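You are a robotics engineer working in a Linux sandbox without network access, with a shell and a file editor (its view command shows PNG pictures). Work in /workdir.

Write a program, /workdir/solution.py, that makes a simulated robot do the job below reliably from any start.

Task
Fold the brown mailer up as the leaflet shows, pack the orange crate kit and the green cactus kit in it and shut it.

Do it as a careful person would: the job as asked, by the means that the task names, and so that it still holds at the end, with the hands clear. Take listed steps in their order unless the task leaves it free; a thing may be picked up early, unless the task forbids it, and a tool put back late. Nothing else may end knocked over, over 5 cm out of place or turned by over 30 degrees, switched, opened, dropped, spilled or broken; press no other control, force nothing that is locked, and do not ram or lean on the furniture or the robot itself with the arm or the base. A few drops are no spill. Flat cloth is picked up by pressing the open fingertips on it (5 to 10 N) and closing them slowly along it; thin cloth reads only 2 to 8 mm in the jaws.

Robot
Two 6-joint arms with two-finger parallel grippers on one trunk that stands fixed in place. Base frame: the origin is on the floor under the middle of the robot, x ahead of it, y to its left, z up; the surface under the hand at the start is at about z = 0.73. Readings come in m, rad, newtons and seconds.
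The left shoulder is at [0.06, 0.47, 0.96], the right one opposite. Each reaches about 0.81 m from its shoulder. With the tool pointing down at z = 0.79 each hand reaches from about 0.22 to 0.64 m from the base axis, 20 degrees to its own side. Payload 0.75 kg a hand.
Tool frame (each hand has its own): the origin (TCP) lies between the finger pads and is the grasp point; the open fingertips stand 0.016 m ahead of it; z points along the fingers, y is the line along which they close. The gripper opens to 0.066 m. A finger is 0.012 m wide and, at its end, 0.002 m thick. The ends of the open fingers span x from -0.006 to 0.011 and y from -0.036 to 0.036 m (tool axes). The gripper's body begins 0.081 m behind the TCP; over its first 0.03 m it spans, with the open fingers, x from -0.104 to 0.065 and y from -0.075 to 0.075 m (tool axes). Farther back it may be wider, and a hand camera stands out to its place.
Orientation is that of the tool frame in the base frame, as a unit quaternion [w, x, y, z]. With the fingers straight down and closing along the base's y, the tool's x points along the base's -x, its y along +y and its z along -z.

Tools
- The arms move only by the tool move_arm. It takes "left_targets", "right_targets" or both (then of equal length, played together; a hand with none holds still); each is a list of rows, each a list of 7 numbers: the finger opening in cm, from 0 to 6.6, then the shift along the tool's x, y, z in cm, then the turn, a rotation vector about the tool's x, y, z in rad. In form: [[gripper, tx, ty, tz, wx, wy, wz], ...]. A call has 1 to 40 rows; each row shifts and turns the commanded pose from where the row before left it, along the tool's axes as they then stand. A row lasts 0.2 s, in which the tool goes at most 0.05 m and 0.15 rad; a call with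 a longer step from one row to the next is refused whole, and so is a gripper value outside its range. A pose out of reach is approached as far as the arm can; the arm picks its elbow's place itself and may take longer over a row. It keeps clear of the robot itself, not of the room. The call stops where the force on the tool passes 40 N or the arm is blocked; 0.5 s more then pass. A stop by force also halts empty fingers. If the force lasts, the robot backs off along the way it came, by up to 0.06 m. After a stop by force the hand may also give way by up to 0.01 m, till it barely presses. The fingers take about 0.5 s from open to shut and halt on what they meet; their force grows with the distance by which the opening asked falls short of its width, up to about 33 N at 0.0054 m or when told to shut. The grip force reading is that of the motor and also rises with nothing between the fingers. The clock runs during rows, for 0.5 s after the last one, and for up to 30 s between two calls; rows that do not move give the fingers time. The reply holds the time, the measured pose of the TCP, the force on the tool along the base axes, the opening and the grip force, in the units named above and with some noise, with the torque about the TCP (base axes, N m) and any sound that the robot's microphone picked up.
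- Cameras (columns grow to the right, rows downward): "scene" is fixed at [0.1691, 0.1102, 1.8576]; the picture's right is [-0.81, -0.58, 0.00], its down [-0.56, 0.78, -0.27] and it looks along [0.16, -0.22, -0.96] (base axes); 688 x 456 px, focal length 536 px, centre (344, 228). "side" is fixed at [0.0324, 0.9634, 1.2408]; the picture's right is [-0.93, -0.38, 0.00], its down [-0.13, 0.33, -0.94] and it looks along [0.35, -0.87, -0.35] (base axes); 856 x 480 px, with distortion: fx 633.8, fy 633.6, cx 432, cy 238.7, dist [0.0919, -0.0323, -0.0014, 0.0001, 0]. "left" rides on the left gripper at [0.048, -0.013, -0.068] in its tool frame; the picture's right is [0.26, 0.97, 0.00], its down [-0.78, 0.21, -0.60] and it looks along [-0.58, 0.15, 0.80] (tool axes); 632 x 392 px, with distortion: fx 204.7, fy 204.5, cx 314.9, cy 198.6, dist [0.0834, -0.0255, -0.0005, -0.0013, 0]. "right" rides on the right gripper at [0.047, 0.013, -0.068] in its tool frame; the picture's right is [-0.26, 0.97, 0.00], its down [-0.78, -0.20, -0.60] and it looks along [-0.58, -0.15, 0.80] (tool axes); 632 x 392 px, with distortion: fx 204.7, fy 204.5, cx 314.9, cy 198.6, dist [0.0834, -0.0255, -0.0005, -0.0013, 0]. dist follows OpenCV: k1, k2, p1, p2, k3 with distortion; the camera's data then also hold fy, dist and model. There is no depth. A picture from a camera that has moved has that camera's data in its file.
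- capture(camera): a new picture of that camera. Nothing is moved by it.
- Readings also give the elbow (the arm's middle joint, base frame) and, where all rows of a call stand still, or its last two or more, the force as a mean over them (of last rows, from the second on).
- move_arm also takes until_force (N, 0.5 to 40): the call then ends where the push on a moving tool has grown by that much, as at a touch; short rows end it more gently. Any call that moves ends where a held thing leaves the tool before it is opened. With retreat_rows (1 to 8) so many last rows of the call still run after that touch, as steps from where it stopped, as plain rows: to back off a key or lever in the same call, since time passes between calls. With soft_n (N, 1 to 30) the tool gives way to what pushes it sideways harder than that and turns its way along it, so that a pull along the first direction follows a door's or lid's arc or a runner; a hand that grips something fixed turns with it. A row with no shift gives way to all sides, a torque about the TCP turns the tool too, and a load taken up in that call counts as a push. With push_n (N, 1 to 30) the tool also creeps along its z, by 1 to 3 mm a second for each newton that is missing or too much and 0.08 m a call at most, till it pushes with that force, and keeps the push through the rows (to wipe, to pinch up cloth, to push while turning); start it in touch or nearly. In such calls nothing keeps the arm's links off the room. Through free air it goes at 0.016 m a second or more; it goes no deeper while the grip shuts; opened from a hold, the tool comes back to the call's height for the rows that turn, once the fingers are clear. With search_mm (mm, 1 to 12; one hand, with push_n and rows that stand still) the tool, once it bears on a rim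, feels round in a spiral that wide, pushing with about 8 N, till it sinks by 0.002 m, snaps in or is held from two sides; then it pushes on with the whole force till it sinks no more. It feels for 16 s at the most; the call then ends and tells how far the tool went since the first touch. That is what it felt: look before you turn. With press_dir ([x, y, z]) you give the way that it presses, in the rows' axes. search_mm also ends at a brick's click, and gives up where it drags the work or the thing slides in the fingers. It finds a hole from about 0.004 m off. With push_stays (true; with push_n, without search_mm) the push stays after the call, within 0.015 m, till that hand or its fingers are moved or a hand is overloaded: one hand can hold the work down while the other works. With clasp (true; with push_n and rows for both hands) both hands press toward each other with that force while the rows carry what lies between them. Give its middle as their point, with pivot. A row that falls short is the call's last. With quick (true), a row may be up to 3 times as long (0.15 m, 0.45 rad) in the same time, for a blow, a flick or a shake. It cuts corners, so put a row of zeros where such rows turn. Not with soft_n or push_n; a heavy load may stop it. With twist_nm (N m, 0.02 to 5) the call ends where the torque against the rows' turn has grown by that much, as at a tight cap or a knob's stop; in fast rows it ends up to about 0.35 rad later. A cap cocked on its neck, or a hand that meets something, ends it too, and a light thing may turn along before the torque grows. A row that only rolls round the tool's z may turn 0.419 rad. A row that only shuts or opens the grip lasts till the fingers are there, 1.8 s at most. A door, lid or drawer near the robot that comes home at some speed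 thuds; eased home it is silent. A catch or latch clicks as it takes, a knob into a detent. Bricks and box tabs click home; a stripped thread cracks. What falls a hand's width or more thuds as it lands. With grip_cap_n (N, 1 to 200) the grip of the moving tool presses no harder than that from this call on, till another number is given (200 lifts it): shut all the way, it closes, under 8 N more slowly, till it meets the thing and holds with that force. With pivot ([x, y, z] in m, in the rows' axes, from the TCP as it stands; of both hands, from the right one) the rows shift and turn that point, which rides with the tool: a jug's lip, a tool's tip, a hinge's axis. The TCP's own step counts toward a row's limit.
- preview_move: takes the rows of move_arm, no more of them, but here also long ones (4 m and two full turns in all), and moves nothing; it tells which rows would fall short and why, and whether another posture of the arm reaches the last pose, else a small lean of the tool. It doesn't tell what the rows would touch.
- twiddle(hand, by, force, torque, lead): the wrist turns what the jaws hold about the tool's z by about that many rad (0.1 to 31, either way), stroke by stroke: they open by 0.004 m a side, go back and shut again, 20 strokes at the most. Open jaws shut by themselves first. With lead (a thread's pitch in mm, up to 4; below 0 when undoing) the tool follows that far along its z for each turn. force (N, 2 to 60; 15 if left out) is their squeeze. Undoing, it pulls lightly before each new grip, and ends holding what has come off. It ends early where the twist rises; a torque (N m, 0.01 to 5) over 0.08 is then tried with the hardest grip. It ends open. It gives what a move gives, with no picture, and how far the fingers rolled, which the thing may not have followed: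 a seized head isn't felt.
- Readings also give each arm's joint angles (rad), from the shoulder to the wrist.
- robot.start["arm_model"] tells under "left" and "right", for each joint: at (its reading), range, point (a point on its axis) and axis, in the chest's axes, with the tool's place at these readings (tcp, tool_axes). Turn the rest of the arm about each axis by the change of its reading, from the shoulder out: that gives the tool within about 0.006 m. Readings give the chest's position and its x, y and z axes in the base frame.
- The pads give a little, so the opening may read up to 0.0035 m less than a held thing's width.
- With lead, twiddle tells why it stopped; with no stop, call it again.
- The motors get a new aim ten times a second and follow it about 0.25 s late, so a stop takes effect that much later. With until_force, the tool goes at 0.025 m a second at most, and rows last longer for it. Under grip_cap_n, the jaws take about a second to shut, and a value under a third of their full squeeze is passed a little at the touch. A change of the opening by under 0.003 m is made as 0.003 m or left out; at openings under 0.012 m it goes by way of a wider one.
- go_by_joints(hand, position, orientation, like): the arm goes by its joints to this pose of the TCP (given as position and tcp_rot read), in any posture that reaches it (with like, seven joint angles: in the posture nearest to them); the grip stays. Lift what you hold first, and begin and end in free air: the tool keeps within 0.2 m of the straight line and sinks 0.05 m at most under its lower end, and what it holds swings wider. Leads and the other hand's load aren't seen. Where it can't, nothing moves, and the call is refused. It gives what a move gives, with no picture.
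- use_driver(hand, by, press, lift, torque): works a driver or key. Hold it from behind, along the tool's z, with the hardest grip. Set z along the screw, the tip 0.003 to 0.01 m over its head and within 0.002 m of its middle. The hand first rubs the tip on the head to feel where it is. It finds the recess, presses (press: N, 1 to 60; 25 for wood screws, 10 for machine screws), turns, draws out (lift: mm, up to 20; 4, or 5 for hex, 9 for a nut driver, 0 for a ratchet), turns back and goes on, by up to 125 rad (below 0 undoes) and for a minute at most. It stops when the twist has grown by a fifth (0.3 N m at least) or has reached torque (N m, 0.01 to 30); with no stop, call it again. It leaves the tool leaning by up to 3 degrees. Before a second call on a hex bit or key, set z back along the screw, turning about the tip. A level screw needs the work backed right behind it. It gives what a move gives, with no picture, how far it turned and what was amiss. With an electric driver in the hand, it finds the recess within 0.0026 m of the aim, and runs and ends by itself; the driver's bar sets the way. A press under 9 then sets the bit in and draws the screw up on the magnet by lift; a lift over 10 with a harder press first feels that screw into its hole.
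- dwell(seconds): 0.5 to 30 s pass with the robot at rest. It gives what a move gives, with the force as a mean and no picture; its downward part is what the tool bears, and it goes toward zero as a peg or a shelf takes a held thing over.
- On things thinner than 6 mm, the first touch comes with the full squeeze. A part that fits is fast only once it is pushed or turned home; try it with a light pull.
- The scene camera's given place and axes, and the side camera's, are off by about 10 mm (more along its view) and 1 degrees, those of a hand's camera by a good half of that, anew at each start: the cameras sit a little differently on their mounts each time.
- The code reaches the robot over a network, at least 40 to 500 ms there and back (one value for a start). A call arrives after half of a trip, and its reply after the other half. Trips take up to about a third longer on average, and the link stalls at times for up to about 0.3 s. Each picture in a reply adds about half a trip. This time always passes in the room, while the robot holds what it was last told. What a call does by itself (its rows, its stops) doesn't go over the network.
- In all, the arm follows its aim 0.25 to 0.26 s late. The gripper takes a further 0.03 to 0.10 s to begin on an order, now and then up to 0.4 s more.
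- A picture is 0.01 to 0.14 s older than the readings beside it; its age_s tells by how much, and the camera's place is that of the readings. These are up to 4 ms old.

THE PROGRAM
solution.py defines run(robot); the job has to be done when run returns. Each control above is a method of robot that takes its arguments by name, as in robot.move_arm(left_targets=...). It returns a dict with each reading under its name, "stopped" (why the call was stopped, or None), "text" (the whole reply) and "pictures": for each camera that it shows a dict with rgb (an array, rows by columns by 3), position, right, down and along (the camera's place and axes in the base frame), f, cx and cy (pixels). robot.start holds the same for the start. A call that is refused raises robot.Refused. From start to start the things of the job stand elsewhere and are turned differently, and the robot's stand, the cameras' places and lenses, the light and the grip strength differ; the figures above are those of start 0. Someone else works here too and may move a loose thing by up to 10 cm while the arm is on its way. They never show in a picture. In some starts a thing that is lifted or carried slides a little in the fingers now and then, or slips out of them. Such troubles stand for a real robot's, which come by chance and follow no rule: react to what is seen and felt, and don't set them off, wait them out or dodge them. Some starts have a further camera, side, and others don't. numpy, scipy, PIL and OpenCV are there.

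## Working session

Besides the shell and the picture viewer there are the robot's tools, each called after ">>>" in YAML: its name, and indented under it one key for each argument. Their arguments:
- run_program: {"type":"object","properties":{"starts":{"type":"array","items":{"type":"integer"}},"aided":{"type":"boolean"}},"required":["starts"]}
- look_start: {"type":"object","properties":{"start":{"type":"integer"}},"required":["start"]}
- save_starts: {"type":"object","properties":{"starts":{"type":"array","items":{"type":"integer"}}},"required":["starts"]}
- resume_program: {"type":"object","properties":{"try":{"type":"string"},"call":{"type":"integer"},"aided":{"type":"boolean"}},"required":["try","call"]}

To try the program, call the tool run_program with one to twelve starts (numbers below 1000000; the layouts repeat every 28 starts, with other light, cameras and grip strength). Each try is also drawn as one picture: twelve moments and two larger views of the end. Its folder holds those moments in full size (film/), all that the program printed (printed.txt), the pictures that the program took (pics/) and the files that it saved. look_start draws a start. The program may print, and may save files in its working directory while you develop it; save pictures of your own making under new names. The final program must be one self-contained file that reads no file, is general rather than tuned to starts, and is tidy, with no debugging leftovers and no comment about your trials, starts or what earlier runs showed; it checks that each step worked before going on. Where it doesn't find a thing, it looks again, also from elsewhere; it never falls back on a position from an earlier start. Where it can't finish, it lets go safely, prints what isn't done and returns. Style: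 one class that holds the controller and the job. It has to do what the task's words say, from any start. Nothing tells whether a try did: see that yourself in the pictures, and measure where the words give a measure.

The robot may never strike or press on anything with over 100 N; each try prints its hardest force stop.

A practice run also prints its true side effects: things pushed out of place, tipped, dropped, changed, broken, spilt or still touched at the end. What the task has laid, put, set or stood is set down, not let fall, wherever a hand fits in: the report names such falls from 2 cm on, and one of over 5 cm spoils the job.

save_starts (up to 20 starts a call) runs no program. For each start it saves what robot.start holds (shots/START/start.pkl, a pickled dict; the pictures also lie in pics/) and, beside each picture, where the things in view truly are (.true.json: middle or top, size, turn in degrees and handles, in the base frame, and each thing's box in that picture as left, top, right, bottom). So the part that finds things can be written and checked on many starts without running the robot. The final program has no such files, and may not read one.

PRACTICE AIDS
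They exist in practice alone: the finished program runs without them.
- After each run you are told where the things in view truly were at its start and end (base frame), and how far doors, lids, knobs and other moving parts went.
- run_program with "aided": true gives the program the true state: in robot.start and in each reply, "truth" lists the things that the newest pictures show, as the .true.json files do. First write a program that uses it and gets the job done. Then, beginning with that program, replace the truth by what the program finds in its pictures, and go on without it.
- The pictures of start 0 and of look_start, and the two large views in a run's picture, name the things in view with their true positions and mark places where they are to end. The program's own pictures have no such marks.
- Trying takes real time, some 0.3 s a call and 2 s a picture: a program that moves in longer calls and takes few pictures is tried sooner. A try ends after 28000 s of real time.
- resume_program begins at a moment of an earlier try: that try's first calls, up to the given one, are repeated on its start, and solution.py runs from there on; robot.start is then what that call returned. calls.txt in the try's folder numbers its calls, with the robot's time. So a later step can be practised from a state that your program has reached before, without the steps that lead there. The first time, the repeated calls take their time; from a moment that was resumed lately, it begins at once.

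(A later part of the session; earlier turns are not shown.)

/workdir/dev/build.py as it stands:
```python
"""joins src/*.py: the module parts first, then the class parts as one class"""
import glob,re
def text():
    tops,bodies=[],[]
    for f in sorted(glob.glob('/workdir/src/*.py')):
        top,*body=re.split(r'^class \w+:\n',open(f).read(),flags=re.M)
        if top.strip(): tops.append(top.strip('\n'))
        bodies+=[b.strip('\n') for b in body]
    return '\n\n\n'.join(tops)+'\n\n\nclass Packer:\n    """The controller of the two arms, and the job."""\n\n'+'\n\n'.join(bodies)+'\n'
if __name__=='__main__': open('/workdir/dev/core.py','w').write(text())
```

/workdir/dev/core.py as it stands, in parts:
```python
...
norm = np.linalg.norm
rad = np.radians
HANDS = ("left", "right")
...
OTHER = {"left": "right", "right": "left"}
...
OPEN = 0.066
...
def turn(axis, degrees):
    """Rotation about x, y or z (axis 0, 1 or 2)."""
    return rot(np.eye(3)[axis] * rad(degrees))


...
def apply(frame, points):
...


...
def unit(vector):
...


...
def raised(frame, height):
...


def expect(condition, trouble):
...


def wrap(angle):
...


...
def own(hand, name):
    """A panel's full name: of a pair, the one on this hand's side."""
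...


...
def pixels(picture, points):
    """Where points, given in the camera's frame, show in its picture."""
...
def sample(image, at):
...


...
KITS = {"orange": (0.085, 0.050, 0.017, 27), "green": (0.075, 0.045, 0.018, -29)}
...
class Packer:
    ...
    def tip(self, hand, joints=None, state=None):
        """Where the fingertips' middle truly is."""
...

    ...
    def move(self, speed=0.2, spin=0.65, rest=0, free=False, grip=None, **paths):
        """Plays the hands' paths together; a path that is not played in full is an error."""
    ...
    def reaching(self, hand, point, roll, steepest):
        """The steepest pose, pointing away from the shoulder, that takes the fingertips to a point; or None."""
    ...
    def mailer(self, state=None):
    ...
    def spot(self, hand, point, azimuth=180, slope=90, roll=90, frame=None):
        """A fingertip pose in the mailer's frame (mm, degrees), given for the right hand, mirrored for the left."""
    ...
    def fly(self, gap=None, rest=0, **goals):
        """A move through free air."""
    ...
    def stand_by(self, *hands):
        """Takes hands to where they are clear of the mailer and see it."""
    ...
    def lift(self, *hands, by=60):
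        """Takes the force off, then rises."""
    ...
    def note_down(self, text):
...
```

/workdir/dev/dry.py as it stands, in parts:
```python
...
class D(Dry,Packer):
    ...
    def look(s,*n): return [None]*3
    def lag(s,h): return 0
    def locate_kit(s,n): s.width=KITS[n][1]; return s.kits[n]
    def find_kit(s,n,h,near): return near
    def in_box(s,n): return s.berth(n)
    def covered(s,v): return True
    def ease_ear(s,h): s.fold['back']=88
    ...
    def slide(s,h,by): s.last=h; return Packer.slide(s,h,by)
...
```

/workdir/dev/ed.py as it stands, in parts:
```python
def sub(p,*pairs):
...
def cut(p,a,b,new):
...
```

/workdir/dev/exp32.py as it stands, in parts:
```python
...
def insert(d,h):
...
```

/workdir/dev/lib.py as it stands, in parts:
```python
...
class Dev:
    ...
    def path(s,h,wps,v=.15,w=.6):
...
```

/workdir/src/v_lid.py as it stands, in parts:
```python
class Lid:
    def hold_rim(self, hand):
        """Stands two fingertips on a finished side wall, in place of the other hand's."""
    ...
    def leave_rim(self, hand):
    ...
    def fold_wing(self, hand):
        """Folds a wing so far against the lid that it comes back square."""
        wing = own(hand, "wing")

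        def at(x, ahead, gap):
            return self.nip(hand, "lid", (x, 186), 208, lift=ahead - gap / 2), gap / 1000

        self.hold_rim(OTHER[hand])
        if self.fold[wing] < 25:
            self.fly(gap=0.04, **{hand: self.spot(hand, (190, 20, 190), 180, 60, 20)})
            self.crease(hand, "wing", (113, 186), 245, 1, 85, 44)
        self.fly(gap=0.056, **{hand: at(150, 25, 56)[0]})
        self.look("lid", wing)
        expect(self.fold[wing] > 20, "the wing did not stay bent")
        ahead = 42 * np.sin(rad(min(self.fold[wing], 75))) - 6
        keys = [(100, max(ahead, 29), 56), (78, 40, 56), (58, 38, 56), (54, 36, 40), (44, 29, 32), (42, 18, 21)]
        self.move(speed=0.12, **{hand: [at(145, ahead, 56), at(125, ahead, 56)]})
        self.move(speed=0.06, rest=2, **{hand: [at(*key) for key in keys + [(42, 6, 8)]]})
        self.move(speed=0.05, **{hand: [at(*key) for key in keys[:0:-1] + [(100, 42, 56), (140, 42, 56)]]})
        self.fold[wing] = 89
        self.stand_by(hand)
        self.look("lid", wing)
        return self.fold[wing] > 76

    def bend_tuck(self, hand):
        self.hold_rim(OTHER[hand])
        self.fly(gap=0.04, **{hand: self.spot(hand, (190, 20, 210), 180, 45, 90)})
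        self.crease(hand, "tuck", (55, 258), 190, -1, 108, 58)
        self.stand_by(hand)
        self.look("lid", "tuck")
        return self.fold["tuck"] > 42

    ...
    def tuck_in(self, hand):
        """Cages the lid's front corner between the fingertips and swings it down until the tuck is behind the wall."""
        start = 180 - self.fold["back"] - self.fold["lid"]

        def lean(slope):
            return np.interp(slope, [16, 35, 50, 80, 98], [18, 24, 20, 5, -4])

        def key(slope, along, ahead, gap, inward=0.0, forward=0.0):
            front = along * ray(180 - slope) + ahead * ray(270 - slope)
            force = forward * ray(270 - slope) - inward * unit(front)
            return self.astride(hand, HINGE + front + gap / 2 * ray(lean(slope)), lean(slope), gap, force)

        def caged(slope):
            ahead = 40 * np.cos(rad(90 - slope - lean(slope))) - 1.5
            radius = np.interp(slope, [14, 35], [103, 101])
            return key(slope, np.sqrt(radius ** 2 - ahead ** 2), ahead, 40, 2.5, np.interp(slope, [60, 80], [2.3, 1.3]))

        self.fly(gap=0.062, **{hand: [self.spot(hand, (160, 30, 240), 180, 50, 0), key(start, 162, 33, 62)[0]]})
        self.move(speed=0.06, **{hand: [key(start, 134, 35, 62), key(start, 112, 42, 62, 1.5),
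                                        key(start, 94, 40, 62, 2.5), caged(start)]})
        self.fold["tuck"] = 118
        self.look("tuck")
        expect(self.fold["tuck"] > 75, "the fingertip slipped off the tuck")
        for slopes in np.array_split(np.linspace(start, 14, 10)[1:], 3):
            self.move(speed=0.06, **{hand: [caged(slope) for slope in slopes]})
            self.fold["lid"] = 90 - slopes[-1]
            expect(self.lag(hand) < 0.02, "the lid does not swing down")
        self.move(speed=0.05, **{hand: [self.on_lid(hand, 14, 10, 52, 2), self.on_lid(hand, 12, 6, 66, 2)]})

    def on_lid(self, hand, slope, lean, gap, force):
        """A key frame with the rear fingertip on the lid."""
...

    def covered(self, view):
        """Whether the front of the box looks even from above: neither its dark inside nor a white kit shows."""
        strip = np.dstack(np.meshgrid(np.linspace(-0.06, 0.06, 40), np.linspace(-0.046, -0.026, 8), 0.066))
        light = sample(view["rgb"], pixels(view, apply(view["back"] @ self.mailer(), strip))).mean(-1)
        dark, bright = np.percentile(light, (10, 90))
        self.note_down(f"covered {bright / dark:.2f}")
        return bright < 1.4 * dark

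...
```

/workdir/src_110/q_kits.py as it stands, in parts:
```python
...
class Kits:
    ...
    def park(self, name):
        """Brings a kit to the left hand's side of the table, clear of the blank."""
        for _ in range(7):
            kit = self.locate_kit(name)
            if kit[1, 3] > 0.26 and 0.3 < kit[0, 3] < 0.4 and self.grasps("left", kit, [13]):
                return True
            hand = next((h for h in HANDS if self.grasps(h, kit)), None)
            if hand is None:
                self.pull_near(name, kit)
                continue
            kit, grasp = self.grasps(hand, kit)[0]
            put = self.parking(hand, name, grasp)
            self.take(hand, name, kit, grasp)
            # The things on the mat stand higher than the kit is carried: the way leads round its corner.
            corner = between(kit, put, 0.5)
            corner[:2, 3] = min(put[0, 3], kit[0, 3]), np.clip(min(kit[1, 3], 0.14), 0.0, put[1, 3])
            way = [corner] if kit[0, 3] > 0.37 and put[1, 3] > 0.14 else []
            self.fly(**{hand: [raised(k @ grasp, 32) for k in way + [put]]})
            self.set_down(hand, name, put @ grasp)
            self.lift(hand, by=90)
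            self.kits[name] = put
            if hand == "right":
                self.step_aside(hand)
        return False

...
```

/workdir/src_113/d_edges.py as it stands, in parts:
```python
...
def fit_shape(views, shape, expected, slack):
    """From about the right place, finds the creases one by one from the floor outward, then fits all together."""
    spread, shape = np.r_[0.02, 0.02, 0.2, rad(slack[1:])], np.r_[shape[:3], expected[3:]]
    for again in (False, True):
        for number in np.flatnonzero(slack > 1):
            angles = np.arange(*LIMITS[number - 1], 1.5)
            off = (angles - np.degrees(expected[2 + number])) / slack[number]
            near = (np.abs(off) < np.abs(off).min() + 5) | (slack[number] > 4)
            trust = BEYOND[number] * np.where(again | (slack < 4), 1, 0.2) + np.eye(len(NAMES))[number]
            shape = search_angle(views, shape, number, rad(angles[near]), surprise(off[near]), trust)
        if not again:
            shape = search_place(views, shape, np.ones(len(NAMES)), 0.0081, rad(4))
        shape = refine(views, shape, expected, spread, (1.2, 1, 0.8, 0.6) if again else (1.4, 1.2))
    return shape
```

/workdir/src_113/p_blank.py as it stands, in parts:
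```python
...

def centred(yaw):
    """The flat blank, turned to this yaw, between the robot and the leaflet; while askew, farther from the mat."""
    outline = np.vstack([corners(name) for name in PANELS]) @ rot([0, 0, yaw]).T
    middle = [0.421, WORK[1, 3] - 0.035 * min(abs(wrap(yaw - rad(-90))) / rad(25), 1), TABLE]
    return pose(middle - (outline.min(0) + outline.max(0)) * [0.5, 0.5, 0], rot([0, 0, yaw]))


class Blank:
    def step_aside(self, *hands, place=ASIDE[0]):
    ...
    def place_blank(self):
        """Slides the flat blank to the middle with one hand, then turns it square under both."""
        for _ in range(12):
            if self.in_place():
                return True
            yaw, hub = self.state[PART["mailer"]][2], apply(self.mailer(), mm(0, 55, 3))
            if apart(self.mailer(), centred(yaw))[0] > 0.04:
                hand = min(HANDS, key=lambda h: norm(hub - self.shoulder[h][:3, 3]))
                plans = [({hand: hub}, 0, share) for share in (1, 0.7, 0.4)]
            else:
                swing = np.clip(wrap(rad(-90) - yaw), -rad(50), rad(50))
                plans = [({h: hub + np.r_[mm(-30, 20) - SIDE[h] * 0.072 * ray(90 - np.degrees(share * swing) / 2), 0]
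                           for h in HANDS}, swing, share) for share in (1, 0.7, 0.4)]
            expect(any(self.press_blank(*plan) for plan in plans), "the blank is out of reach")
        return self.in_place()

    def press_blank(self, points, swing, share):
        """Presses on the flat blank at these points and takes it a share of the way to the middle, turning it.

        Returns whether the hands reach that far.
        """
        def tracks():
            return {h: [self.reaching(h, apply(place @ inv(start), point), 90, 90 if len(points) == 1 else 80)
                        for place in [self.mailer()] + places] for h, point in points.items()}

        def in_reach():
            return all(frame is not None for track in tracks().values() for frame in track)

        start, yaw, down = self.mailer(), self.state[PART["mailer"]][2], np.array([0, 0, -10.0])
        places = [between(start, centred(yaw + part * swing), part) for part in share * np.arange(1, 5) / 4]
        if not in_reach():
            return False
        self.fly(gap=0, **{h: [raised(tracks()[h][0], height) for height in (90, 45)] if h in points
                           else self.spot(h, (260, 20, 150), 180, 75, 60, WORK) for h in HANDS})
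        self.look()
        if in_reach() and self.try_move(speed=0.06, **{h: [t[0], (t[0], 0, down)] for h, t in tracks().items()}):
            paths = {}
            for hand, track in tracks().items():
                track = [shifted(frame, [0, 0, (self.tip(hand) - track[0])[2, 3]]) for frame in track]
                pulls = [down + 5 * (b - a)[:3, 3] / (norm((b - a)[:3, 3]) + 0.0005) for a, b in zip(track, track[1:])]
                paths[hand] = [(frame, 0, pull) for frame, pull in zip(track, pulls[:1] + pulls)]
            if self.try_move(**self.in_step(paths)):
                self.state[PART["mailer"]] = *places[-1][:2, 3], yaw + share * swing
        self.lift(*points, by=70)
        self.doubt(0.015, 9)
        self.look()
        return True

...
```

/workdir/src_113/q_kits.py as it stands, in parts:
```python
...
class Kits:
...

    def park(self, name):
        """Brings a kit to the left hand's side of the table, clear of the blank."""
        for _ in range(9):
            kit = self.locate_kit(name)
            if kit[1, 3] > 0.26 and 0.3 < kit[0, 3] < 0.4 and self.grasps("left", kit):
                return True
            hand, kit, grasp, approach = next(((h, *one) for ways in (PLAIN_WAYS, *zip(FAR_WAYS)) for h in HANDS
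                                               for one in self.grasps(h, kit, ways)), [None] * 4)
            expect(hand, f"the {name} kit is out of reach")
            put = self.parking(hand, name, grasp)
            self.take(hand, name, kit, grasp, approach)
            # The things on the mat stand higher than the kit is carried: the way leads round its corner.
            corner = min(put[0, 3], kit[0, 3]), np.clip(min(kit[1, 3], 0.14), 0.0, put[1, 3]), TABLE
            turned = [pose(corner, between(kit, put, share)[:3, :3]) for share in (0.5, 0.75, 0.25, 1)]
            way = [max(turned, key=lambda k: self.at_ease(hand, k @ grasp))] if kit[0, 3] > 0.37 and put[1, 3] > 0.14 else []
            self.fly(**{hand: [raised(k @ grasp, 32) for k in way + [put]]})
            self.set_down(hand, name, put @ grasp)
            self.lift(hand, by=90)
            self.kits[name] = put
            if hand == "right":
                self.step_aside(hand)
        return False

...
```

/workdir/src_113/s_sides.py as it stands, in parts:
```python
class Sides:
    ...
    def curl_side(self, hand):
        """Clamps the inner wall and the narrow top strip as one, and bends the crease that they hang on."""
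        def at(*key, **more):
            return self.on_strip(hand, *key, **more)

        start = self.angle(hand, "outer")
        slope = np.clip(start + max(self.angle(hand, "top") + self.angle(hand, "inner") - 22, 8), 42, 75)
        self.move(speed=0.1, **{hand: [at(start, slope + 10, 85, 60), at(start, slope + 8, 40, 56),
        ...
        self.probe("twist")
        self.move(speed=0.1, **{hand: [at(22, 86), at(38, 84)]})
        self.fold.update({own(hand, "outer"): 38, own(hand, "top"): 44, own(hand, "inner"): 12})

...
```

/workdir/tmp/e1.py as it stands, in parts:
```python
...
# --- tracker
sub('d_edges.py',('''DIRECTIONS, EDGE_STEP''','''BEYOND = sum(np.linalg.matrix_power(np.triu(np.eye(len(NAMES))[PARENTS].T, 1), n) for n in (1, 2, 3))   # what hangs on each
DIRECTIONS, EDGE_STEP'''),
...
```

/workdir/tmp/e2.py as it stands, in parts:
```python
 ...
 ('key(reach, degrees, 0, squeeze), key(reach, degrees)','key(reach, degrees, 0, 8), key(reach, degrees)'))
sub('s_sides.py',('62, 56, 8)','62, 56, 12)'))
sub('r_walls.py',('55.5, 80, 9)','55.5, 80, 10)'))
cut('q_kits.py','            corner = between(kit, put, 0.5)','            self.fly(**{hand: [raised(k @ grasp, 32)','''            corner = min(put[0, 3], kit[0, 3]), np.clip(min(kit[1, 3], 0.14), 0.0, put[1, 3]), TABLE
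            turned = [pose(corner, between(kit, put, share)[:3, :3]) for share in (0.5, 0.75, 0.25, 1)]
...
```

```bash
cd /workdir; python3 - <<'E'
import sys; sys.path.insert(0,'dev')
from ed import *
sub('q_kits.py',('''            expect(hand, f"the {name} kit is out of reach")
''','''            if hand is None:
                self.draw_in(name)
                continue
'''),('''    def park(self, name):''','''    def draw_in(self, name):
        """Slides a kit that the jaws cannot get around toward the table's middle, with the fingertips pressed on it."""
        top = apply(self.kits.pop(name), [0, 0, KITS[name][2]])
        hand = min(HANDS, key=lambda h: norm(top - self.shoulder[h][:3, 3]))
        frame = self.reaching(hand, top, 90, 80)
        expect(frame is not None, f"the {name} kit is out of reach")
        self.fly(gap=0, **{hand: [raised(frame, 90), raised(frame, 25)]})
        self.move(speed=0.06, **{hand: [frame, (frame, 0, [0, 0, -8])]})
        self.slide(hand, 0.05 * unit([0.42, min(top[1], 0.1), top[2]] - top))
        self.lift(hand, by=90)
        self.step_aside(hand)

    def park(self, name):'''))
sub('d_edges.py',("near = (np.abs(off) < np.abs(off).min() + 5) | (slack[number] > 4)","near = np.abs(off) < np.abs(off).min() + 5"))
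sub('s_sides.py',("[at(22, 86), at(38, 84)]","[at(22, 86), at(38, 84), at(29, 80)]"),('own(hand, "outer"): 38, own(hand, "top"): 44, own(hand, "inner"): 12','own(hand, "outer"): 30, own(hand, "top"): 44, own(hand, "inner"): 8'))
sub('v_lid.py',('''        self.look("lid", wing)
        expect''','''        self.look(wing)
        expect'''),('''        self.look("lid", wing)
        return self.fold[wing] > 76''','''        self.look(wing)
        return self.fold[wing] > 68'''),('''        self.look("lid", "tuck")
        return self.fold["tuck"] > 42''','''        self.look("tuck")
        return self.fold["tuck"] > 40'''),
('''        for slopes in np.array_split''','''        self.touched.add("lid")
        for slopes in np.array_split'''))
cut('v_lid.py','    def covered(self, view):',None,'''    def lid_down(self):
        """Whether the front of the box looks even from above, so that neither its dark inside nor a white kit shows.

        If not, it is seen where the lid has sprung back to.
        """
        view = self.view("scene")
        strip = np.dstack(np.meshgrid(np.linspace(-0.06, 0.06, 40), np.linspace(-0.046, -0.026, 8), 0.066))
        light = sample(view["rgb"], pixels(view, apply(view["back"] @ self.mailer(), strip))).mean(-1)
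        dark, bright = np.percentile(light, (10, 90))
        self.note_down(f"covered {bright / dark:.2f}")
        if bright < 1.4 * dark:
            return True
        self.fold.update(lid=42, tuck=60)
        self.last_seen = dict(self.fold)
        self.look("tuck")
        return False

    def shut_lid(self, hand):
        holder = OTHER[hand]
        if self.fold["lid"] > 70 and self.lid_down():
            self.fly(gap=OPEN, **{hand: [self.spot(hand, (160, -20, 180), 180, 80, 0), self.on_lid(hand, 30, 3, 66, 0)[0]]})
        else:
            self.hold_rim(holder)
            self.tuck_in(hand)
            self.leave_rim(holder)
        self.move(speed=0.05, rest=2, **{hand: [self.on_lid(hand, 0, 3, 66, 4), self.on_lid(hand, 0, 3, 66, 10)]})
        home = (self.tip(hand) - self.goal[hand][0])[2, 3] < 0.0045
        self.lift(hand, by=80)
        self.stand_by(hand, holder)
        self.fold.update(lid=90, tuck=90)
        self.look("lid", "tuck")
        return self.lid_down() and (home or self.fold["lid"] > 86)
''')
sub('p_blank.py',('''def centred(yaw):
    """The flat blank, turned to this yaw, between the robot and the leaflet; while askew, farther from the mat."""''','''def centred(yaw, present):
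    """The flat blank, turned to a yaw, between the robot and the leaflet; farther from the mat while it is still askew."""'''),
("min(abs(wrap(yaw - rad(-90))) / rad(25), 1)","min(abs(wrap(present - rad(-90))) / rad(12), 1)"),
("centred(yaw))[0] > 0.04","centred(yaw, yaw))[0] > 0.04"),
("np.clip(wrap(rad(-90) - yaw), -rad(50), rad(50))","np.clip(1.3 * wrap(rad(-90) - yaw), -rad(50), rad(50))"),
("centred(yaw + part * swing), part)","centred(yaw + part * swing, yaw), part)"),
("yaw + share * swing\n","yaw + 0.7 * share * swing\n"),
("        Returns whether the hands reach that far.","        It follows only part of the hands' turn. Returns whether they reach that far."))
E
cat dev/ed.py; tail -42 src/v_lid.py | head -12; sed -i "s/    def covered(s,v): return True/    def lid_down(s): return True/" dev/dry.py; grep -B1 -A3 "tuck_in" runs/113_start{249,234,240,242,229}/log.txt | grep -E "look|covered" | cut -c1-190
```

```text
def sub(p,*pairs):
    p=p if p.startswith('/') else '/workdir/src/'+p; s=open(p).read()
    for a,b in pairs:
        assert s.count(a)==1,(p,a,s.count(a)); s=s.replace(a,b)
    open(p,'w').write(s)
def cut(p,a,b,new):
    p=p if p.startswith('/') else '/workdir/src/'+p; s=open(p).read(); i=s.index(a); j=s.index(b,i+1) if b else len(s)
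    open(p,'w').write(s[:i]+new+s[j:])
            self.move(speed=0.06, **{hand: [caged(slope) for slope in slopes]})
            self.fold["lid"] = 90 - slopes[-1]
            expect(self.lag(hand) < 0.02, "the lid does not swing down")
        self.move(speed=0.05, **{hand: [self.on_lid(hand, 14, 10, 52, 2), self.on_lid(hand, 12, 6, 66, 2)]})

    def on_lid(self, hand, slope, lean, gap, force):
        """A key frame with the rear fingertip on the lid."""
        rear = HINGE + 69 * ray(180 - slope) + 1.5 * ray(90 - slope)
        return self.astride(hand, rear - gap / 2 * ray(lean), lean, gap, (0, -force))

    def lid_down(self):
        """Whether the front of the box looks even from above, so that neither its dark inside nor a white kit shows.
runs/113_start249/log.txt:702 1155s look93 shut_lid>tuck_in:2063 q0.26  | 374,-17,-87 F=90 B=90 T=122 lo=90 lt=82 li=97 lw=93 lfe=90 lbe=90 rt=82 rw=96
runs/113_start249/log.txt-713 1175s look94 shut_lid:2097 q0.35 L~87 T~93 | 367,-19,-89 lo=90 lt=82 li=97 lw=93 lfe=90 ro=90 rt=82 ri=97 rw=96 rfe=90 rbe=90
runs/113_start249/log.txt-   covered 1.04
runs/113_start234/log.txt:652 1036s look86 shut_lid>tuck_in:2063 q0.22  | 369,-11,-90 F=90 B=90 T=122 lo=90 lt=80 li=99 lw=92 lfe=90 lbe=90 rt=82 rw=90
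runs/113_start234/log.txt-663 1054s look87 shut_lid:2097 q0.35 L~85 T~91 | 365,-11,-91 lo=90 lt=81 li=99 lw=92 lfe=90 lbe=90 ro=90 rt=82 ri=97 rw=90 rfe=90 rbe=90
runs/113_start234/log.txt-   covered 1.07
runs/113_start240/log.txt:632 954s look82 shut_lid>tuck_in:2063 q0.29 T~113 | 372,-23,-88 F=90 B=90 L=3 T=120 lo=90 lt=82 li=98 lw=90 lfe=90 lbe=90 rt=82 rw=90
runs/113_start240/log.txt-644 974s look83 shut_lid:2097 q0.35 L~88 T~88 | 367,-25,-89 lo=90 lt=82 li=98 lw=90 lfe=90 lbe=90 ro=90 rt=83 ri=97 rw=90 rfe=90 rbe=90
runs/113_start240/log.txt-   covered 1.09
runs/113_start242/log.txt:655 1032s look84 shut_lid>tuck_in:2063 q0.26  | 383,-24,-90 F=90 B=90 T=123 lo=90 lt=80 li=99 lw=91 lfe=90 lbe=90 rt=82 rw=92
runs/113_start242/log.txt-666 1051s look85 shut_lid:2097 q0.36 L~88 T~90 | 376,-25,-94 lo=90 lt=80 li=99 lw=91 lfe=90 lbe=90 ro=90 rt=82 ri=98 rw=91 rfe=90 rbe=90
runs/113_start242/log.txt-   covered 1.06
runs/113_start229/log.txt:675 991s look89 shut_lid>tuck_in:2063 q0.24  | 378,-11,-87 F=90 B=90 T=116 lo=90 lt=81 li=98 lw=90 lfe=90 lbe=90 rt=81 rw=98
runs/113_start229/log.txt-686 1008s look90 shut_lid:2097 q0.33 L~86 T~91 | 377,-10,-87 lo=90 lt=81 li=98 lw=90 lfe=90 lbe=90 ro=90 rt=81 ri=98 rw=98 rfe=90 rbe=90
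runs/113_start229/log.txt-   covered 1.06
```

```bash
cd /workdir; sed -i 's/    def locate_kit(s,n): s.width=KITS\[n\]\[1\]; return s.kits\[n\]/    def locate_kit(s,n): s.width=KITS[n][1]; return s.kits.setdefault(n,getattr(s,"drawn",None))\n    def draw_in(s,n): print("   draw_in",n); s.drawn=shifted(s.kits[n],[-.045,0,0]); Packer.draw_in(s,n)/' dev/dry.py; sed -i 's/d.kits\[k\]=pose(\[\*t\[.centre.\]\[:2\],TABLE\]/d.kits[k]=pose([t["centre"][0]+float(os.environ.get("DX",0)),t["centre"][1],TABLE]/' dev/dry.py; python3 dev/build.py; (DX=0.008 W=200 dev/DR 3,2,6,23 0 3 'CACTI|pulled|draw_in|mishap' > tmp/d1.txt & W=200 dev/DR 25 3 18 'CACTI|mishap' > tmp/d2.txt; wait); grep -v '^== .*[0-9]s$' tmp/d1.txt tmp/d2.txt | grep -v "take\|park\|pack\|fetch" | head -30; grep -c == tmp/d1.txt tmp/d2.txt; grep -E "draw_in|pulled" tmp/d1.txt
```

```text
tmp/d1.txt:   pulled left orange [546. 101.] slope 65 end 13 askew 8
tmp/d1.txt:   pulled left green [583. 108.] slope 65 end 21 askew 9
tmp/d1.txt:1 find_mailer:30>step_aside:1266 lr 15 l.card/CACTI=-11 r.card/CACTI=-11
tmp/d1.txt:2 calibrate:27 lr 10 l.card/CACTI=-11 r.card/CACTI=-11
tmp/d1.txt:3 calibrate:27 lr 6 l.card/CACTI=-11 r.card/CACTI=-11
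tmp/d1.txt:4 calibrate:27 lr 9 l.card/CACTI=-11 r.card/CACTI=-11
tmp/d1.txt:5 calibrate:27 lr 12 l.card/CACTI=-11 r.card/CACTI=-11
tmp/d1.txt:6 calibrate:27 lr 14 l.card/CACTI=-11 r.card/CACTI=-11
tmp/d1.txt:7 calibrate:27 lr 4 l.card/CACTI=-11 r.card/CACTI=-11
tmp/d1.txt:   pulled left green [653. 242.] slope 65 end -5 askew 0
tmp/d1.txt:21 <genexpr>:1324>press_blank:1343 lr 25 l.card/CACTI=-11 r.card/CACTI=-11
tmp/d1.txt:22 press_blank:1346>try_move:1240 l 6 l.card/CACTI=-11
tmp/d1.txt:23 press_blank:1352>try_move:1240 l 9 l.card/CACTI=-11
tmp/d1.txt:1 find_mailer:30>step_aside:1266 lr 16 l.card/CACTI=-33 r.card/CACTI=-33
tmp/d1.txt:2 calibrate:27 lr 10 l.card/CACTI=-33 r.card/CACTI=-33
tmp/d1.txt:3 calibrate:27 lr 6 l.card/CACTI=-33 r.card/CACTI=-33
tmp/d1.txt:4 calibrate:27 lr 9 l.card/CACTI=-33 r.card/CACTI=-33
tmp/d1.txt:5 calibrate:27 lr 12 l.card/CACTI=-33 r.card/CACTI=-33
tmp/d1.txt:6 calibrate:27 lr 14 l.card/CACTI=-33 r.card/CACTI=-33
tmp/d1.txt:7 calibrate:27 lr 4 l.card/CACTI=-33 r.card/CACTI=-33
tmp/d1.txt:21 <genexpr>:1324>press_blank:1343 lr 27 l.card/CACTI=-33 r.card/CACTI=-33
tmp/d1.txt:22 press_blank:1346>try_move:1240 l 6 l.card/CACTI=-33
tmp/d1.txt:23 press_blank:1352>try_move:1240 l 9 l.card/CACTI=-33
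tmp/d2.txt:9 <genexpr>:1324>press_blank:1343 lr 10 HANDS 6 cmd 6 
tmp/d2.txt:70 fold_back:1637 r 7 right Q2LIM 1.14
tmp/d2.txt:123 fold_ears:1707>fold_ear:1726 l 2 l.cam/CACTI=10
tmp/d2.txt:mishap: there is no place for the orange kit
tmp/d1.txt:16
tmp/d2.txt:10
   pulled left orange [546. 101.] slope 65 end 13 askew 8
   pulled left green [583. 108.] slope 65 end 21 askew 9
   pulled left green [653. 242.] slope 65 end -5 askew 0
```

```bash
cd /workdir; python3 dev/build.py; rm -rf src_114; cp -r src src_114
```

```text
(no output)
```

>>> run_program:
  starts: [255,266,224,226,228,230,236,237,241,247,250,251]
  aided: true

```text
start 255: the program ran to its end; ended at 158 s after 111 calls; force stops 0; side effects: none; picture: runs/114_start255/film.png
truly, at the start (base frame, m): brown mailer middle [0.319, -0.123, 0.731], turned -95.0 degrees; orange crate kit middle [0.583, 0.101, 0.738], turned -137.0 degrees; brown mailer inside top [0.323, -0.123, 0.733], turned -95.0 degrees; green cactus kit middle [0.458, 0.105, 0.739], turned 73.0 degrees; brown mailer back wall middle [0.407, -0.131, 0.731], turned to -0.0 degrees (shut 90.0, open 0.0); brown mailer right back ear middle [0.396, -0.24, 0.731], turned to 0.0 degrees (shut 90.0, open 0.0); brown mailer right outer wall middle [0.309, -0.243, 0.731], turned to -0.0 degrees (shut 90.0, open 0.0); brown mailer lid middle [0.493, -0.138, 0.731], turned to -0.0 degrees (shut 90.0, open 0.0); brown mailer right lid wing middle [0.485, -0.238, 0.731], turned to 0.0 degrees (shut 90.0, open 0.0); brown mailer right wall top middle [0.306, -0.277, 0.731], turned to 0.0 degrees (shut 90.0, open 0.0); brown mailer left back ear middle [0.415, -0.021, 0.731], turned to 0.0 degrees (shut 90.0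, open 0.0); brown mailer front wall middle [0.232, -0.116, 0.731], turned to 0.0 degrees (shut 90.0, open 0.0); brown mailer left outer wall middle [0.329, -0.004, 0.731], turned to -0.0 degrees (shut 90.0, open 0.0); brown mailer right front ear middle [0.224, -0.225, 0.731], turned to -0.0 degrees (shut 90.0, open 0.0); brown mailer right inner wall middle [0.303, -0.312, 0.731], turned to 0.0 degrees (shut 90.0, open 0.0); brown mailer left lid wing middle [0.502, -0.038, 0.731], turned to 0.0 degrees (shut 90.0, open 0.0)
truly, at the end (base frame, m): brown mailer middle [0.319, -0.123, 0.732], turned -95.0 degrees; orange crate kit middle [0.534, 0.103, 0.738], turned -137.0 degrees; brown mailer inside top [0.323, -0.124, 0.733], turned -95.0 degrees; green cactus kit middle [0.34, 0.293, 0.739], turned 46.0 degrees; brown mailer left inner wall middle [0.335, 0.065, 0.732], turned to -0.0 degrees (shut 90.0, open 0.0); brown mailer left wall top middle [0.333, 0.031, 0.732], turned to -0.0 degrees (shut 90.0, open 0.0); brown mailer right inner wall middle [0.303, -0.312, 0.732], turned to -0.0 degrees (shut 90.0, open 0.0); brown mailer right wall top middle [0.306, -0.278, 0.732], turned to -0.0 degrees (shut 90.0, open 0.0); brown mailer left outer wall middle [0.33, -0.004, 0.732], turned to 0.0 degrees (shut 90.0, open 0.0); brown mailer right outer wall middle [0.309, -0.243, 0.732], turned to 0.0 degrees (shut 90.0, open 0.0); brown mailer left front ear middle [0.242, -0.006, 0.732], turned to 0.0 degrees (shut 90.0, open 0.0); brown mailer right front ear middle [0.224, -0.226, 0.731], turned to 0.0 degrees (shut 90.0, open 0.0); brown mailer left back ear middle [0.415, -0.021, 0.732], turned to 0.0 degrees (shut 90.0, open 0.0); brown mailer right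 back ear middle [0.396, -0.24, 0.732], turned to -0.0 degrees (shut 90.0, open 0.0); brown mailer left lid wing middle [0.502, -0.038, 0.732], turned to -0.0 degrees (shut 90.0, open 0.0); brown mailer right lid wing middle [0.485, -0.238, 0.732], turned to -0.0 degrees (shut 90.0, open 0.0)
truly, parts that move: brown mailer back wall turns from 90 (shut) to 0 (open) degrees: -0 at the start, -0 to -0 on the way, -0 at the end; brown mailer right back ear turns from 90 (shut) to 0 (open) degrees: 0 at the start, 0 to 0 on the way, -0 at the end; brown mailer right outer wall turns from 90 (shut) to 0 (open) degrees: -0 at the start, -0 to -0 on the way, 0 at the end; brown mailer lid turns from 90 (shut) to 0 (open) degrees: -0 at the start, -0 to -0 on the way, -0 at the end; brown mailer right lid wing turns from 90 (shut) to 0 (open) degrees: 0 at the start, 0 to 0 on the way, -0 at the end; brown mailer right wall top turns from 90 (shut) to 0 (open) degrees: 0 at the start, 0 to 0 on the way, -0 at the end; brown mailer left back ear turns from 90 (shut) to 0 (open) degrees: 0 at the start, 0 to 0 on the way, 0 at the end; brown mailer front wall turns from 90 (shut) to 0 (open) degrees: 0 at the start, 0 to 0 on the way, 0 at the end

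start 266: the program ran to its end; ended at 994 s after 674 calls; force stops 0; side effects: none; picture: runs/114_start266/film.png
truly, at the start (base frame, m): brown mailer middle [0.399, -0.195, 0.731], turned -116.0 degrees; orange crate kit middle [0.599, 0.053, 0.738], turned 100.0 degrees; brown mailer inside top [0.403, -0.197, 0.733], turned -116.0 degrees; green cactus kit middle [0.348, 0.043, 0.739], turned -19.0 degrees; pink-potted cactus middle [0.43, 0.165, 0.753], turned -81.0 degrees; brown mailer front wall middle [0.32, -0.156, 0.731], turned to 0.0 degrees (shut 90.0, open 0.0); brown mailer right outer wall middle [0.346, -0.303, 0.731], turned to -0.0 degrees (shut 90.0, open 0.0); brown mailer right front ear middle [0.273, -0.255, 0.731], turned to -0.0 degrees (shut 90.0, open 0.0); brown mailer back wall middle [0.478, -0.234, 0.731], turned to -0.0 degrees (shut 90.0, open 0.0); brown mailer right wall top middle [0.331, -0.334, 0.731], turned to 0.0 degrees (shut 90.0, open 0.0); red-potted cactus middle [0.43, 0.225, 0.745], turned -90.0 degrees; brown mailer right back ear middle [0.428, -0.332, 0.731], turned to 0.0 degrees (shut 90.0, open 0.0); blue-potted cactus middle [0.49, 0.165, 0.745], turned -63.0 degrees; brown mailer left front ear middle [0.37, -0.058, 0.731], turned to -0.0 degrees (shut 90.0, open 0.0); brown mailer right inner wall middle [0.316, -0.365, 0.731], turned to 0.0 degrees (shut 90.0, open 0.0); brown mailer left outer wall middle [0.452, -0.087, 0.731], turned to -0.0 degrees (shut 90.0, open 0.0)
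truly, at the end (base frame, m): brown mailer middle [0.373, -0.017, 0.731], turned -91.0 degrees; orange crate kit middle [0.378, -0.047, 0.741], turned 0.0 degrees; brown mailer inside top [0.377, -0.017, 0.733], turned -91.0 degrees; green cactus kit middle [0.381, 0.012, 0.742], turned -1.0 degrees; brown mailer right wall top middle [0.373, -0.102, 0.795], turned to 80.4 degrees (shut 90.0, open 0.0); brown mailer left wall top middle [0.374, 0.069, 0.795], turned to 81.9 degrees (shut 90.0, open 0.0); pink-potted cactus middle [0.43, 0.165, 0.753], turned -81.0 degrees; brown mailer right outer wall middle [0.373, -0.105, 0.763], turned to 89.6 degrees (shut 90.0, open 0.0); brown mailer left outer wall middle [0.374, 0.072, 0.763], turned to 89.6 degrees (shut 90.0, open 0.0); brown mailer right lid wing middle [0.374, -0.094, 0.769], turned to 89.2 degrees (shut 90.0, open 0.0); brown mailer right inner wall middle [0.373, -0.098, 0.765], turned to 98.8 degrees (shut 90.0, open 0.0); brown mailer left lid wing middle [0.375, 0.06, 0.769], turned to 89.6 degrees (shut 90.0, open 0.0); brown mailer left inner wall middle [0.374, 0.065, 0.764], turned to 97.4 degrees (shut 90.0, open 0.0); brown mailer left front ear middle [0.342, 0.069, 0.762], turned to 89.5 degrees (shut 90.0, open 0.0); red-potted cactus middle [0.43, 0.225, 0.745], turned -90.0 degrees; brown mailer right front ear middle [0.341, -0.101, 0.762], turned to 89.5 degrees (shut 90.0, open 0.0)
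truly, parts that move: brown mailer front wall turns from 90 (shut) to 0 (open) degrees: 0 at the start, 0 to 160 on the way, 89.2 at the end; brown mailer right outer wall turns from 90 (shut) to 0 (open) degrees: -0 at the start, -0.1 to 90.4 on the way, 89.6 at the end; brown mailer right front ear turns from 90 (shut) to 0 (open) degrees: -0 at the start, -74.2 to 164.2 on the way, 89.5 at the end; brown mailer back wall turns from 90 (shut) to 0 (open) degrees: -0 at the start, -0.1 to 135.3 on the way, 89.6 at the end; brown mailer right wall top turns from 90 (shut) to 0 (open) degrees: 0 at the start, -0.9 to 99.4 on the way, 80.4 at the end; brown mailer right back ear turns from 90 (shut) to 0 (open) degrees: 0 at the start, -1.8 to 163.2 on the way, 89.5 at the end; brown mailer left front ear turns from 90 (shut) to 0 (open) degrees: -0 at the start, -74.2 to 163.9 on the way, 89.5 at the end; brown mailer right inner wall turns from 90 (shut) to 0 (open) degrees: 0 at the start, -0.1 to 109.8 on the way, 98.8 at the end

start 224: the program ran to its end; ended at 1040 s after 713 calls; force stops 2, the hardest at 40 N; side effects: none; picture: runs/114_start224/film.png
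truly, at the start (base frame, m): brown mailer middle [0.333, -0.262, 0.731], turned -72.0 degrees; orange crate kit middle [0.326, 0.1, 0.738], turned 3.0 degrees; brown mailer inside top [0.337, -0.261, 0.733], turned -72.0 degrees; green cactus kit middle [0.512, -0.007, 0.739], turned -73.0 degrees; brown mailer right wall top middle [0.381, -0.409, 0.731], turned to 0.0 degrees (shut 90.0, open 0.0); brown mailer right inner wall middle [0.391, -0.442, 0.731], turned to 0.0 degrees (shut 90.0, open 0.0); brown mailer right outer wall middle [0.37, -0.376, 0.731], turned to -0.0 degrees (shut 90.0, open 0.0); brown mailer right back ear middle [0.45, -0.34, 0.731], turned to 0.0 degrees (shut 90.0, open 0.0); brown mailer right front ear middle [0.285, -0.393, 0.731], turned to -0.0 degrees (shut 90.0, open 0.0); brown mailer left inner wall middle [0.275, -0.082, 0.731], turned to 0.0 degrees (shut 90.0, open 0.0); brown mailer left wall top middle [0.286, -0.114, 0.731], turned to 0.0 degrees (shut 90.0, open 0.0); brown mailer left back ear middle [0.382, -0.131, 0.731], turned to 0.0 degrees (shut 90.0, open 0.0); brown mailer left outer wall middle [0.297, -0.148, 0.731], turned to -0.0 degrees (shut 90.0, open 0.0); brown mailer left lid wing middle [0.469, -0.113, 0.731], turned to 0.0 degrees (shut 90.0, open 0.0); brown mailer back wall middle [0.417, -0.235, 0.731], turned to -0.0 degrees (shut 90.0, open 0.0); brown mailer right lid wing middle [0.531, -0.304, 0.731], turned to 0.0 degrees (shut 90.0, open 0.0)
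truly, at the end (base frame, m): brown mailer middle [0.366, -0.019, 0.731], turned -94.0 degrees; orange crate kit middle [0.369, -0.049, 0.741], turned -3.0 degrees; brown mailer inside top [0.37, -0.019, 0.733], turned -94.0 degrees; green cactus kit middle [0.371, 0.012, 0.742], turned -5.0 degrees; brown mailer left wall top middle [0.372, 0.066, 0.795], turned to 81.1 degrees (shut 90.0, open 0.0); brown mailer right wall top middle [0.36, -0.104, 0.795], turned to 81.4 degrees (shut 90.0, open 0.0); pink-potted cactus middle [0.43, 0.215, 0.753], turned -81.0 degrees; brown mailer left outer wall middle [0.372, 0.069, 0.763], turned to 89.6 degrees (shut 90.0, open 0.0); brown mailer right outer wall middle [0.36, -0.107, 0.763], turned to 89.6 degrees (shut 90.0, open 0.0); brown mailer left lid wing middle [0.373, 0.058, 0.769], turned to 89.1 degrees (shut 90.0, open 0.0); brown mailer left inner wall middle [0.372, 0.062, 0.765], turned to 98.1 degrees (shut 90.0, open 0.0); brown mailer right lid wing middle [0.362, -0.096, 0.769], turned to 90.5 degrees (shut 90.0, open 0.0); brown mailer right inner wall middle [0.36, -0.1, 0.765], turned to 97.9 degrees (shut 90.0, open 0.0); brown mailer left front ear middle [0.34, 0.068, 0.762], turned to 89.5 degrees (shut 90.0, open 0.0); brown mailer right front ear middle [0.328, -0.102, 0.762], turned to 89.5 degrees (shut 90.0, open 0.0); brown mailer left back ear middle [0.403, 0.064, 0.761], turned to 89.5 degrees (shut 90.0, open 0.0)
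truly, parts that move: brown mailer right wall top turns from 90 (shut) to 0 (open) degrees: 0 at the start, -0.7 to 99.2 on the way, 81.4 at the end; brown mailer right inner wall turns from 90 (shut) to 0 (open) degrees: 0 at the start, -0.1 to 109.3 on the way, 97.9 at the end; brown mailer right outer wall turns from 90 (shut) to 0 (open) degrees: -0 at the start, -0 to 90.5 on the way, 89.6 at the end; brown mailer right back ear turns from 90 (shut) to 0 (open) degrees: 0 at the start, -0.9 to 166 on the way, 89.5 at the end; brown mailer right front ear turns from 90 (shut) to 0 (open) degrees: -0 at the start, -76.8 to 170.9 on the way, 89.5 at the end; brown mailer left inner wall turns from 90 (shut) to 0 (open) degrees: 0 at the start, -0.1 to 109.6 on the way, 98.1 at the end; brown mailer left wall top turns from 90 (shut) to 0 (open) degrees: 0 at the start, -0.1 to 98 on the way, 81.1 at the end; brown mailer left back ear turns from 90 (shut) to 0 (open) degrees: 0 at the start, -0.9 to 163.6 on the way, 89.5 at the end

start 226: the program ran to its end; ended at 950 s after 650 calls; force stops 0; side effects: none; picture: runs/114_start226/film.png
truly, at the start (base frame, m): brown mailer middle [0.281, -0.129, 0.731], turned -99.0 degrees; orange crate kit middle [0.437, 0.089, 0.738], turned -139.0 degrees; brown mailer inside top [0.285, -0.129, 0.733], turned -99.0 degrees; green cactus kit middle [0.575, 0.108, 0.739], turned -94.0 degrees; brown mailer back wall middle [0.368, -0.143, 0.731], turned to -0.0 degrees (shut 90.0, open 0.0); brown mailer right back ear middle [0.349, -0.251, 0.731], turned to 0.0 degrees (shut 90.0, open 0.0); brown mailer right lid wing middle [0.438, -0.256, 0.731], turned to 0.0 degrees (shut 90.0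, open 0.0); brown mailer lid middle [0.453, -0.157, 0.731], turned to -0.0 degrees (shut 90.0, open 0.0); brown mailer right outer wall middle [0.262, -0.247, 0.731], turned to -0.0 degrees (shut 90.0, open 0.0); brown mailer right wall top middle [0.256, -0.281, 0.731], turned to 0.0 degrees (shut 90.0, open 0.0); brown mailer left back ear middle [0.384, -0.034, 0.731], turned to 0.0 degrees (shut 90.0, open 0.0); brown mailer tuck flap middle [0.535, -0.17, 0.731], turned to -0.0 degrees (shut 90.0, open 0.0); brown mailer right inner wall middle [0.251, -0.315, 0.731], turned to 0.0 degrees (shut 90.0, open 0.0); brown mailer left lid wing middle [0.47, -0.058, 0.731], turned to 0.0 degrees (shut 90.0, open 0.0); brown mailer right front ear middle [0.178, -0.223, 0.731], turned to -0.0 degrees (shut 90.0, open 0.0); brown mailer front wall middle [0.195, -0.114, 0.731], turned to 0.0 degrees (shut 90.0, open 0.0)
truly, at the end (base frame, m): brown mailer middle [0.366, -0.019, 0.731], turned -92.0 degrees; orange crate kit middle [0.37, -0.052, 0.741], turned -3.0 degrees; brown mailer inside top [0.37, -0.019, 0.733], turned -92.0 degrees; green cactus kit middle [0.374, 0.011, 0.742], turned 178.0 degrees; brown mailer right wall top middle [0.363, -0.104, 0.795], turned to 82.5 degrees (shut 90.0, open 0.0); brown mailer left wall top middle [0.369, 0.066, 0.795], turned to 80.9 degrees (shut 90.0, open 0.0); brown mailer right outer wall middle [0.363, -0.107, 0.763], turned to 89.6 degrees (shut 90.0, open 0.0); brown mailer right lid wing middle [0.364, -0.096, 0.769], turned to 89.8 degrees (shut 90.0, open 0.0); brown mailer right inner wall middle [0.363, -0.1, 0.764], turned to 96.8 degrees (shut 90.0, open 0.0); brown mailer right back ear middle [0.394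, -0.105, 0.761], turned to 89.5 degrees (shut 90.0, open 0.0); brown mailer left outer wall middle [0.369, 0.07, 0.763], turned to 89.6 degrees (shut 90.0, open 0.0); brown mailer left lid wing middle [0.37, 0.058, 0.769], turned to 90.4 degrees (shut 90.0, open 0.0); brown mailer left inner wall middle [0.369, 0.063, 0.765], turned to 98.4 degrees (shut 90.0, open 0.0); brown mailer right front ear middle [0.331, -0.103, 0.762], turned to 89.5 degrees (shut 90.0, open 0.0); brown mailer left front ear middle [0.337, 0.067, 0.762], turned to 89.5 degrees (shut 90.0, open 0.0); brown mailer left back ear middle [0.4, 0.065, 0.761], turned to 89.5 degrees (shut 90.0, open 0.0)
truly, parts that move: brown mailer back wall turns from 90 (shut) to 0 (open) degrees: -0 at the start, -0.1 to 135.7 on the way, 91.2 at the end; brown mailer right back ear turns from 90 (shut) to 0 (open) degrees: 0 at the start, -2.4 to 165.3 on the way, 89.5 at the end; brown mailer right lid wing turns from 90 (shut) to 0 (open) degrees: 0 at the start, -2.7 to 172 on the way, 89.8 at the end; brown mailer lid turns from 90 (shut) to 0 (open) degrees: -0 at the start, -19.4 to 91.2 on the way, 91.2 at the end; brown mailer right outer wall turns from 90 (shut) to 0 (open) degrees: -0 at the start, -0 to 90.4 on the way, 89.6 at the end; brown mailer right wall top turns from 90 (shut) to 0 (open) degrees: 0 at the start, -1.3 to 99.4 on the way, 82.5 at the end; brown mailer left back ear turns from 90 (shut) to 0 (open) degrees: 0 at the start, -2.4 to 163.3 on the way, 89.5 at the end; brown mailer tuck flap turns from 90 (shut) to 0 (open) degrees: -0 at the start, -0 to 128.1 on the way, 88.4 at the end

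start 228: the program ran to its end; ended at 1049 s after 709 calls; force stops 1, the hardest at 40 N; side effects: none; picture: runs/114_start228/film.png
truly, at the start (base frame, m): brown mailer middle [0.3, -0.251, 0.731], turned -121.0 degrees; orange crate kit middle [0.47, 0.141, 0.738], turned -37.0 degrees; brown mailer inside top [0.304, -0.253, 0.733], turned -121.0 degrees; green cactus kit middle [0.46, 0.008, 0.739], turned 84.0 degrees; brown mailer left inner wall middle [0.397, -0.088, 0.731], turned to 0.0 degrees (shut 90.0, open 0.0); brown mailer left wall top middle [0.379, -0.117, 0.731], turned to 0.0 degrees (shut 90.0, open 0.0); brown mailer left front ear middle [0.282, -0.112, 0.731], turned to -0.0 degrees (shut 90.0, open 0.0); brown mailer left outer wall middle [0.361, -0.147, 0.731], turned to -0.0 degrees (shut 90.0, open 0.0); pink-potted cactus middle [0.43, 0.215, 0.753], turned -81.0 degrees; brown mailer left back ear middle [0.431, -0.2, 0.731], turned to 0.0 degrees (shut 90.0, open 0.0); brown mailer right lid wing middle [0.4, -0.426, 0.731], turned to 0.0 degrees (shut 90.0, open 0.0); brown mailer lid middle [0.45, -0.339, 0.731], turned to -0.0 degrees (shut 90.0, open 0.0); brown mailer tuck flap middle [0.521, -0.382, 0.731], turned to -0.0 degrees (shut 90.0, open 0.0); blue-potted cactus middle [0.49, 0.215, 0.745], turned -63.0 degrees; brown mailer back wall middle [0.376, -0.295, 0.731], turned to -0.0 degrees (shut 90.0, open 0.0); brown mailer front wall middle [0.225, -0.206, 0.731], turned to 0.0 degrees (shut 90.0, open 0.0)
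truly, at the end (base frame, m): brown mailer middle [0.374, -0.013, 0.731], turned -93.0 degrees; orange crate kit middle [0.377, -0.044, 0.741], turned 177.0 degrees; brown mailer inside top [0.378, -0.013, 0.733], turned -93.0 degrees; green cactus kit middle [0.381, 0.017, 0.742], turned 177.0 degrees; brown mailer right wall top middle [0.371, -0.098, 0.795], turned to 81.4 degrees (shut 90.0, open 0.0); brown mailer left wall top middle [0.378, 0.073, 0.795], turned to 82.0 degrees (shut 90.0, open 0.0); brown mailer right outer wall middle [0.37, -0.101, 0.763], turned to 89.6 degrees (shut 90.0, open 0.0); pink-potted cactus middle [0.43, 0.215, 0.753], turned -81.0 degrees; brown mailer right inner wall middle [0.371, -0.094, 0.765], turned to 97.8 degrees (shut 90.0, open 0.0); brown mailer right lid wing middle [0.372, -0.088, 0.769], turned to 92.9 degrees (shut 90.0, open 0.0); brown mailer left outer wall middle [0.378, 0.076, 0.763], turned to 89.6 degrees (shut 90.0, open 0.0); brown mailer right back ear middle [0.401, -0.099, 0.761], turned to 89.5 degrees (shut 90.0, open 0.0); brown mailer left lid wing middle [0.379, 0.064, 0.769], turned to 91.4 degrees (shut 90.0, open 0.0); brown mailer left inner wall middle [0.378, 0.069, 0.764], turned to 97.3 degrees (shut 90.0, open 0.0); brown mailer left front ear middle [0.346, 0.074, 0.762], turned to 89.5 degrees (shut 90.0, open 0.0); brown mailer left back ear middle [0.409, 0.071, 0.761], turned to 89.5 degrees (shut 90.0, open 0.0)
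truly, parts that move: brown mailer left inner wall turns from 90 (shut) to 0 (open) degrees: 0 at the start, -0.1 to 101.1 on the way, 97.3 at the end; brown mailer left wall top turns from 90 (shut) to 0 (open) degrees: 0 at the start, -0.5 to 98.2 on the way, 82 at the end; brown mailer left front ear turns from 90 (shut) to 0 (open) degrees: -0 at the start, -70.8 to 166.4 on the way, 89.5 at the end; brown mailer left outer wall turns from 90 (shut) to 0 (open) degrees: -0 at the start, -0.1 to 90.4 on the way, 89.6 at the end; brown mailer left back ear turns from 90 (shut) to 0 (open) degrees: 0 at the start, -1.3 to 163.7 on the way, 89.5 at the end; brown mailer right lid wing turns from 90 (shut) to 0 (open) degrees: 0 at the start, -2.3 to 171.5 on the way, 92.9 at the end; brown mailer lid turns from 90 (shut) to 0 (open) degrees: -0 at the start, -17.6 to 91.2 on the way, 91.2 at the end; brown mailer tuck flap turns from 90 (shut) to 0 (open) degrees: -0 at the start, -0 to 126.9 on the way, 88.4 at the end

start 230: the program ran to its end; ended at 950 s after 650 calls; force stops 0; side effects: none; picture: runs/114_start230/film.png
truly, at the start (base frame, m): brown mailer middle [0.299, 0.006, 0.731], turned -82.0 degrees; orange crate kit middle [0.54, 0.188, 0.738], turned 99.0 degrees; brown mailer inside top [0.303, 0.007, 0.733], turned -82.0 degrees; green cactus kit middle [0.645, 0.242, 0.739], turned -36.0 degrees; brown mailer right back ear middle [0.401, -0.089, 0.731], turned to 0.0 degrees (shut 90.0, open 0.0); brown mailer back wall middle [0.386, 0.02, 0.731], turned to -0.0 degrees (shut 90.0, open 0.0); brown mailer right outer wall middle [0.317, -0.112, 0.731], turned to -0.0 degrees (shut 90.0, open 0.0); brown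 mailer right wall top middle [0.322, -0.147, 0.731], turned to 0.0 degrees (shut 90.0, open 0.0); pink-potted cactus middle [0.48, 0.365, 0.753], turned -81.0 degrees; brown mailer right lid wing middle [0.487, -0.067, 0.731], turned to 0.0 degrees (shut 90.0, open 0.0); brown mailer right inner wall middle [0.327, -0.181, 0.731], turned to 0.0 degrees (shut 90.0, open 0.0); brown mailer right front ear middle [0.23, -0.115, 0.731], turned to -0.0 degrees (shut 90.0, open 0.0); brown mailer lid middle [0.472, 0.032, 0.731], turned to -0.0 degrees (shut 90.0, open 0.0); brown mailer front wall middle [0.212, -0.006, 0.731], turned to 0.0 degrees (shut 90.0, open 0.0); red-potted cactus middle [0.48, 0.425, 0.745], turned -90.0 degrees; brown mailer left back ear middle [0.369, 0.128, 0.731], turned to 0.0 degrees (shut 90.0, open 0.0)
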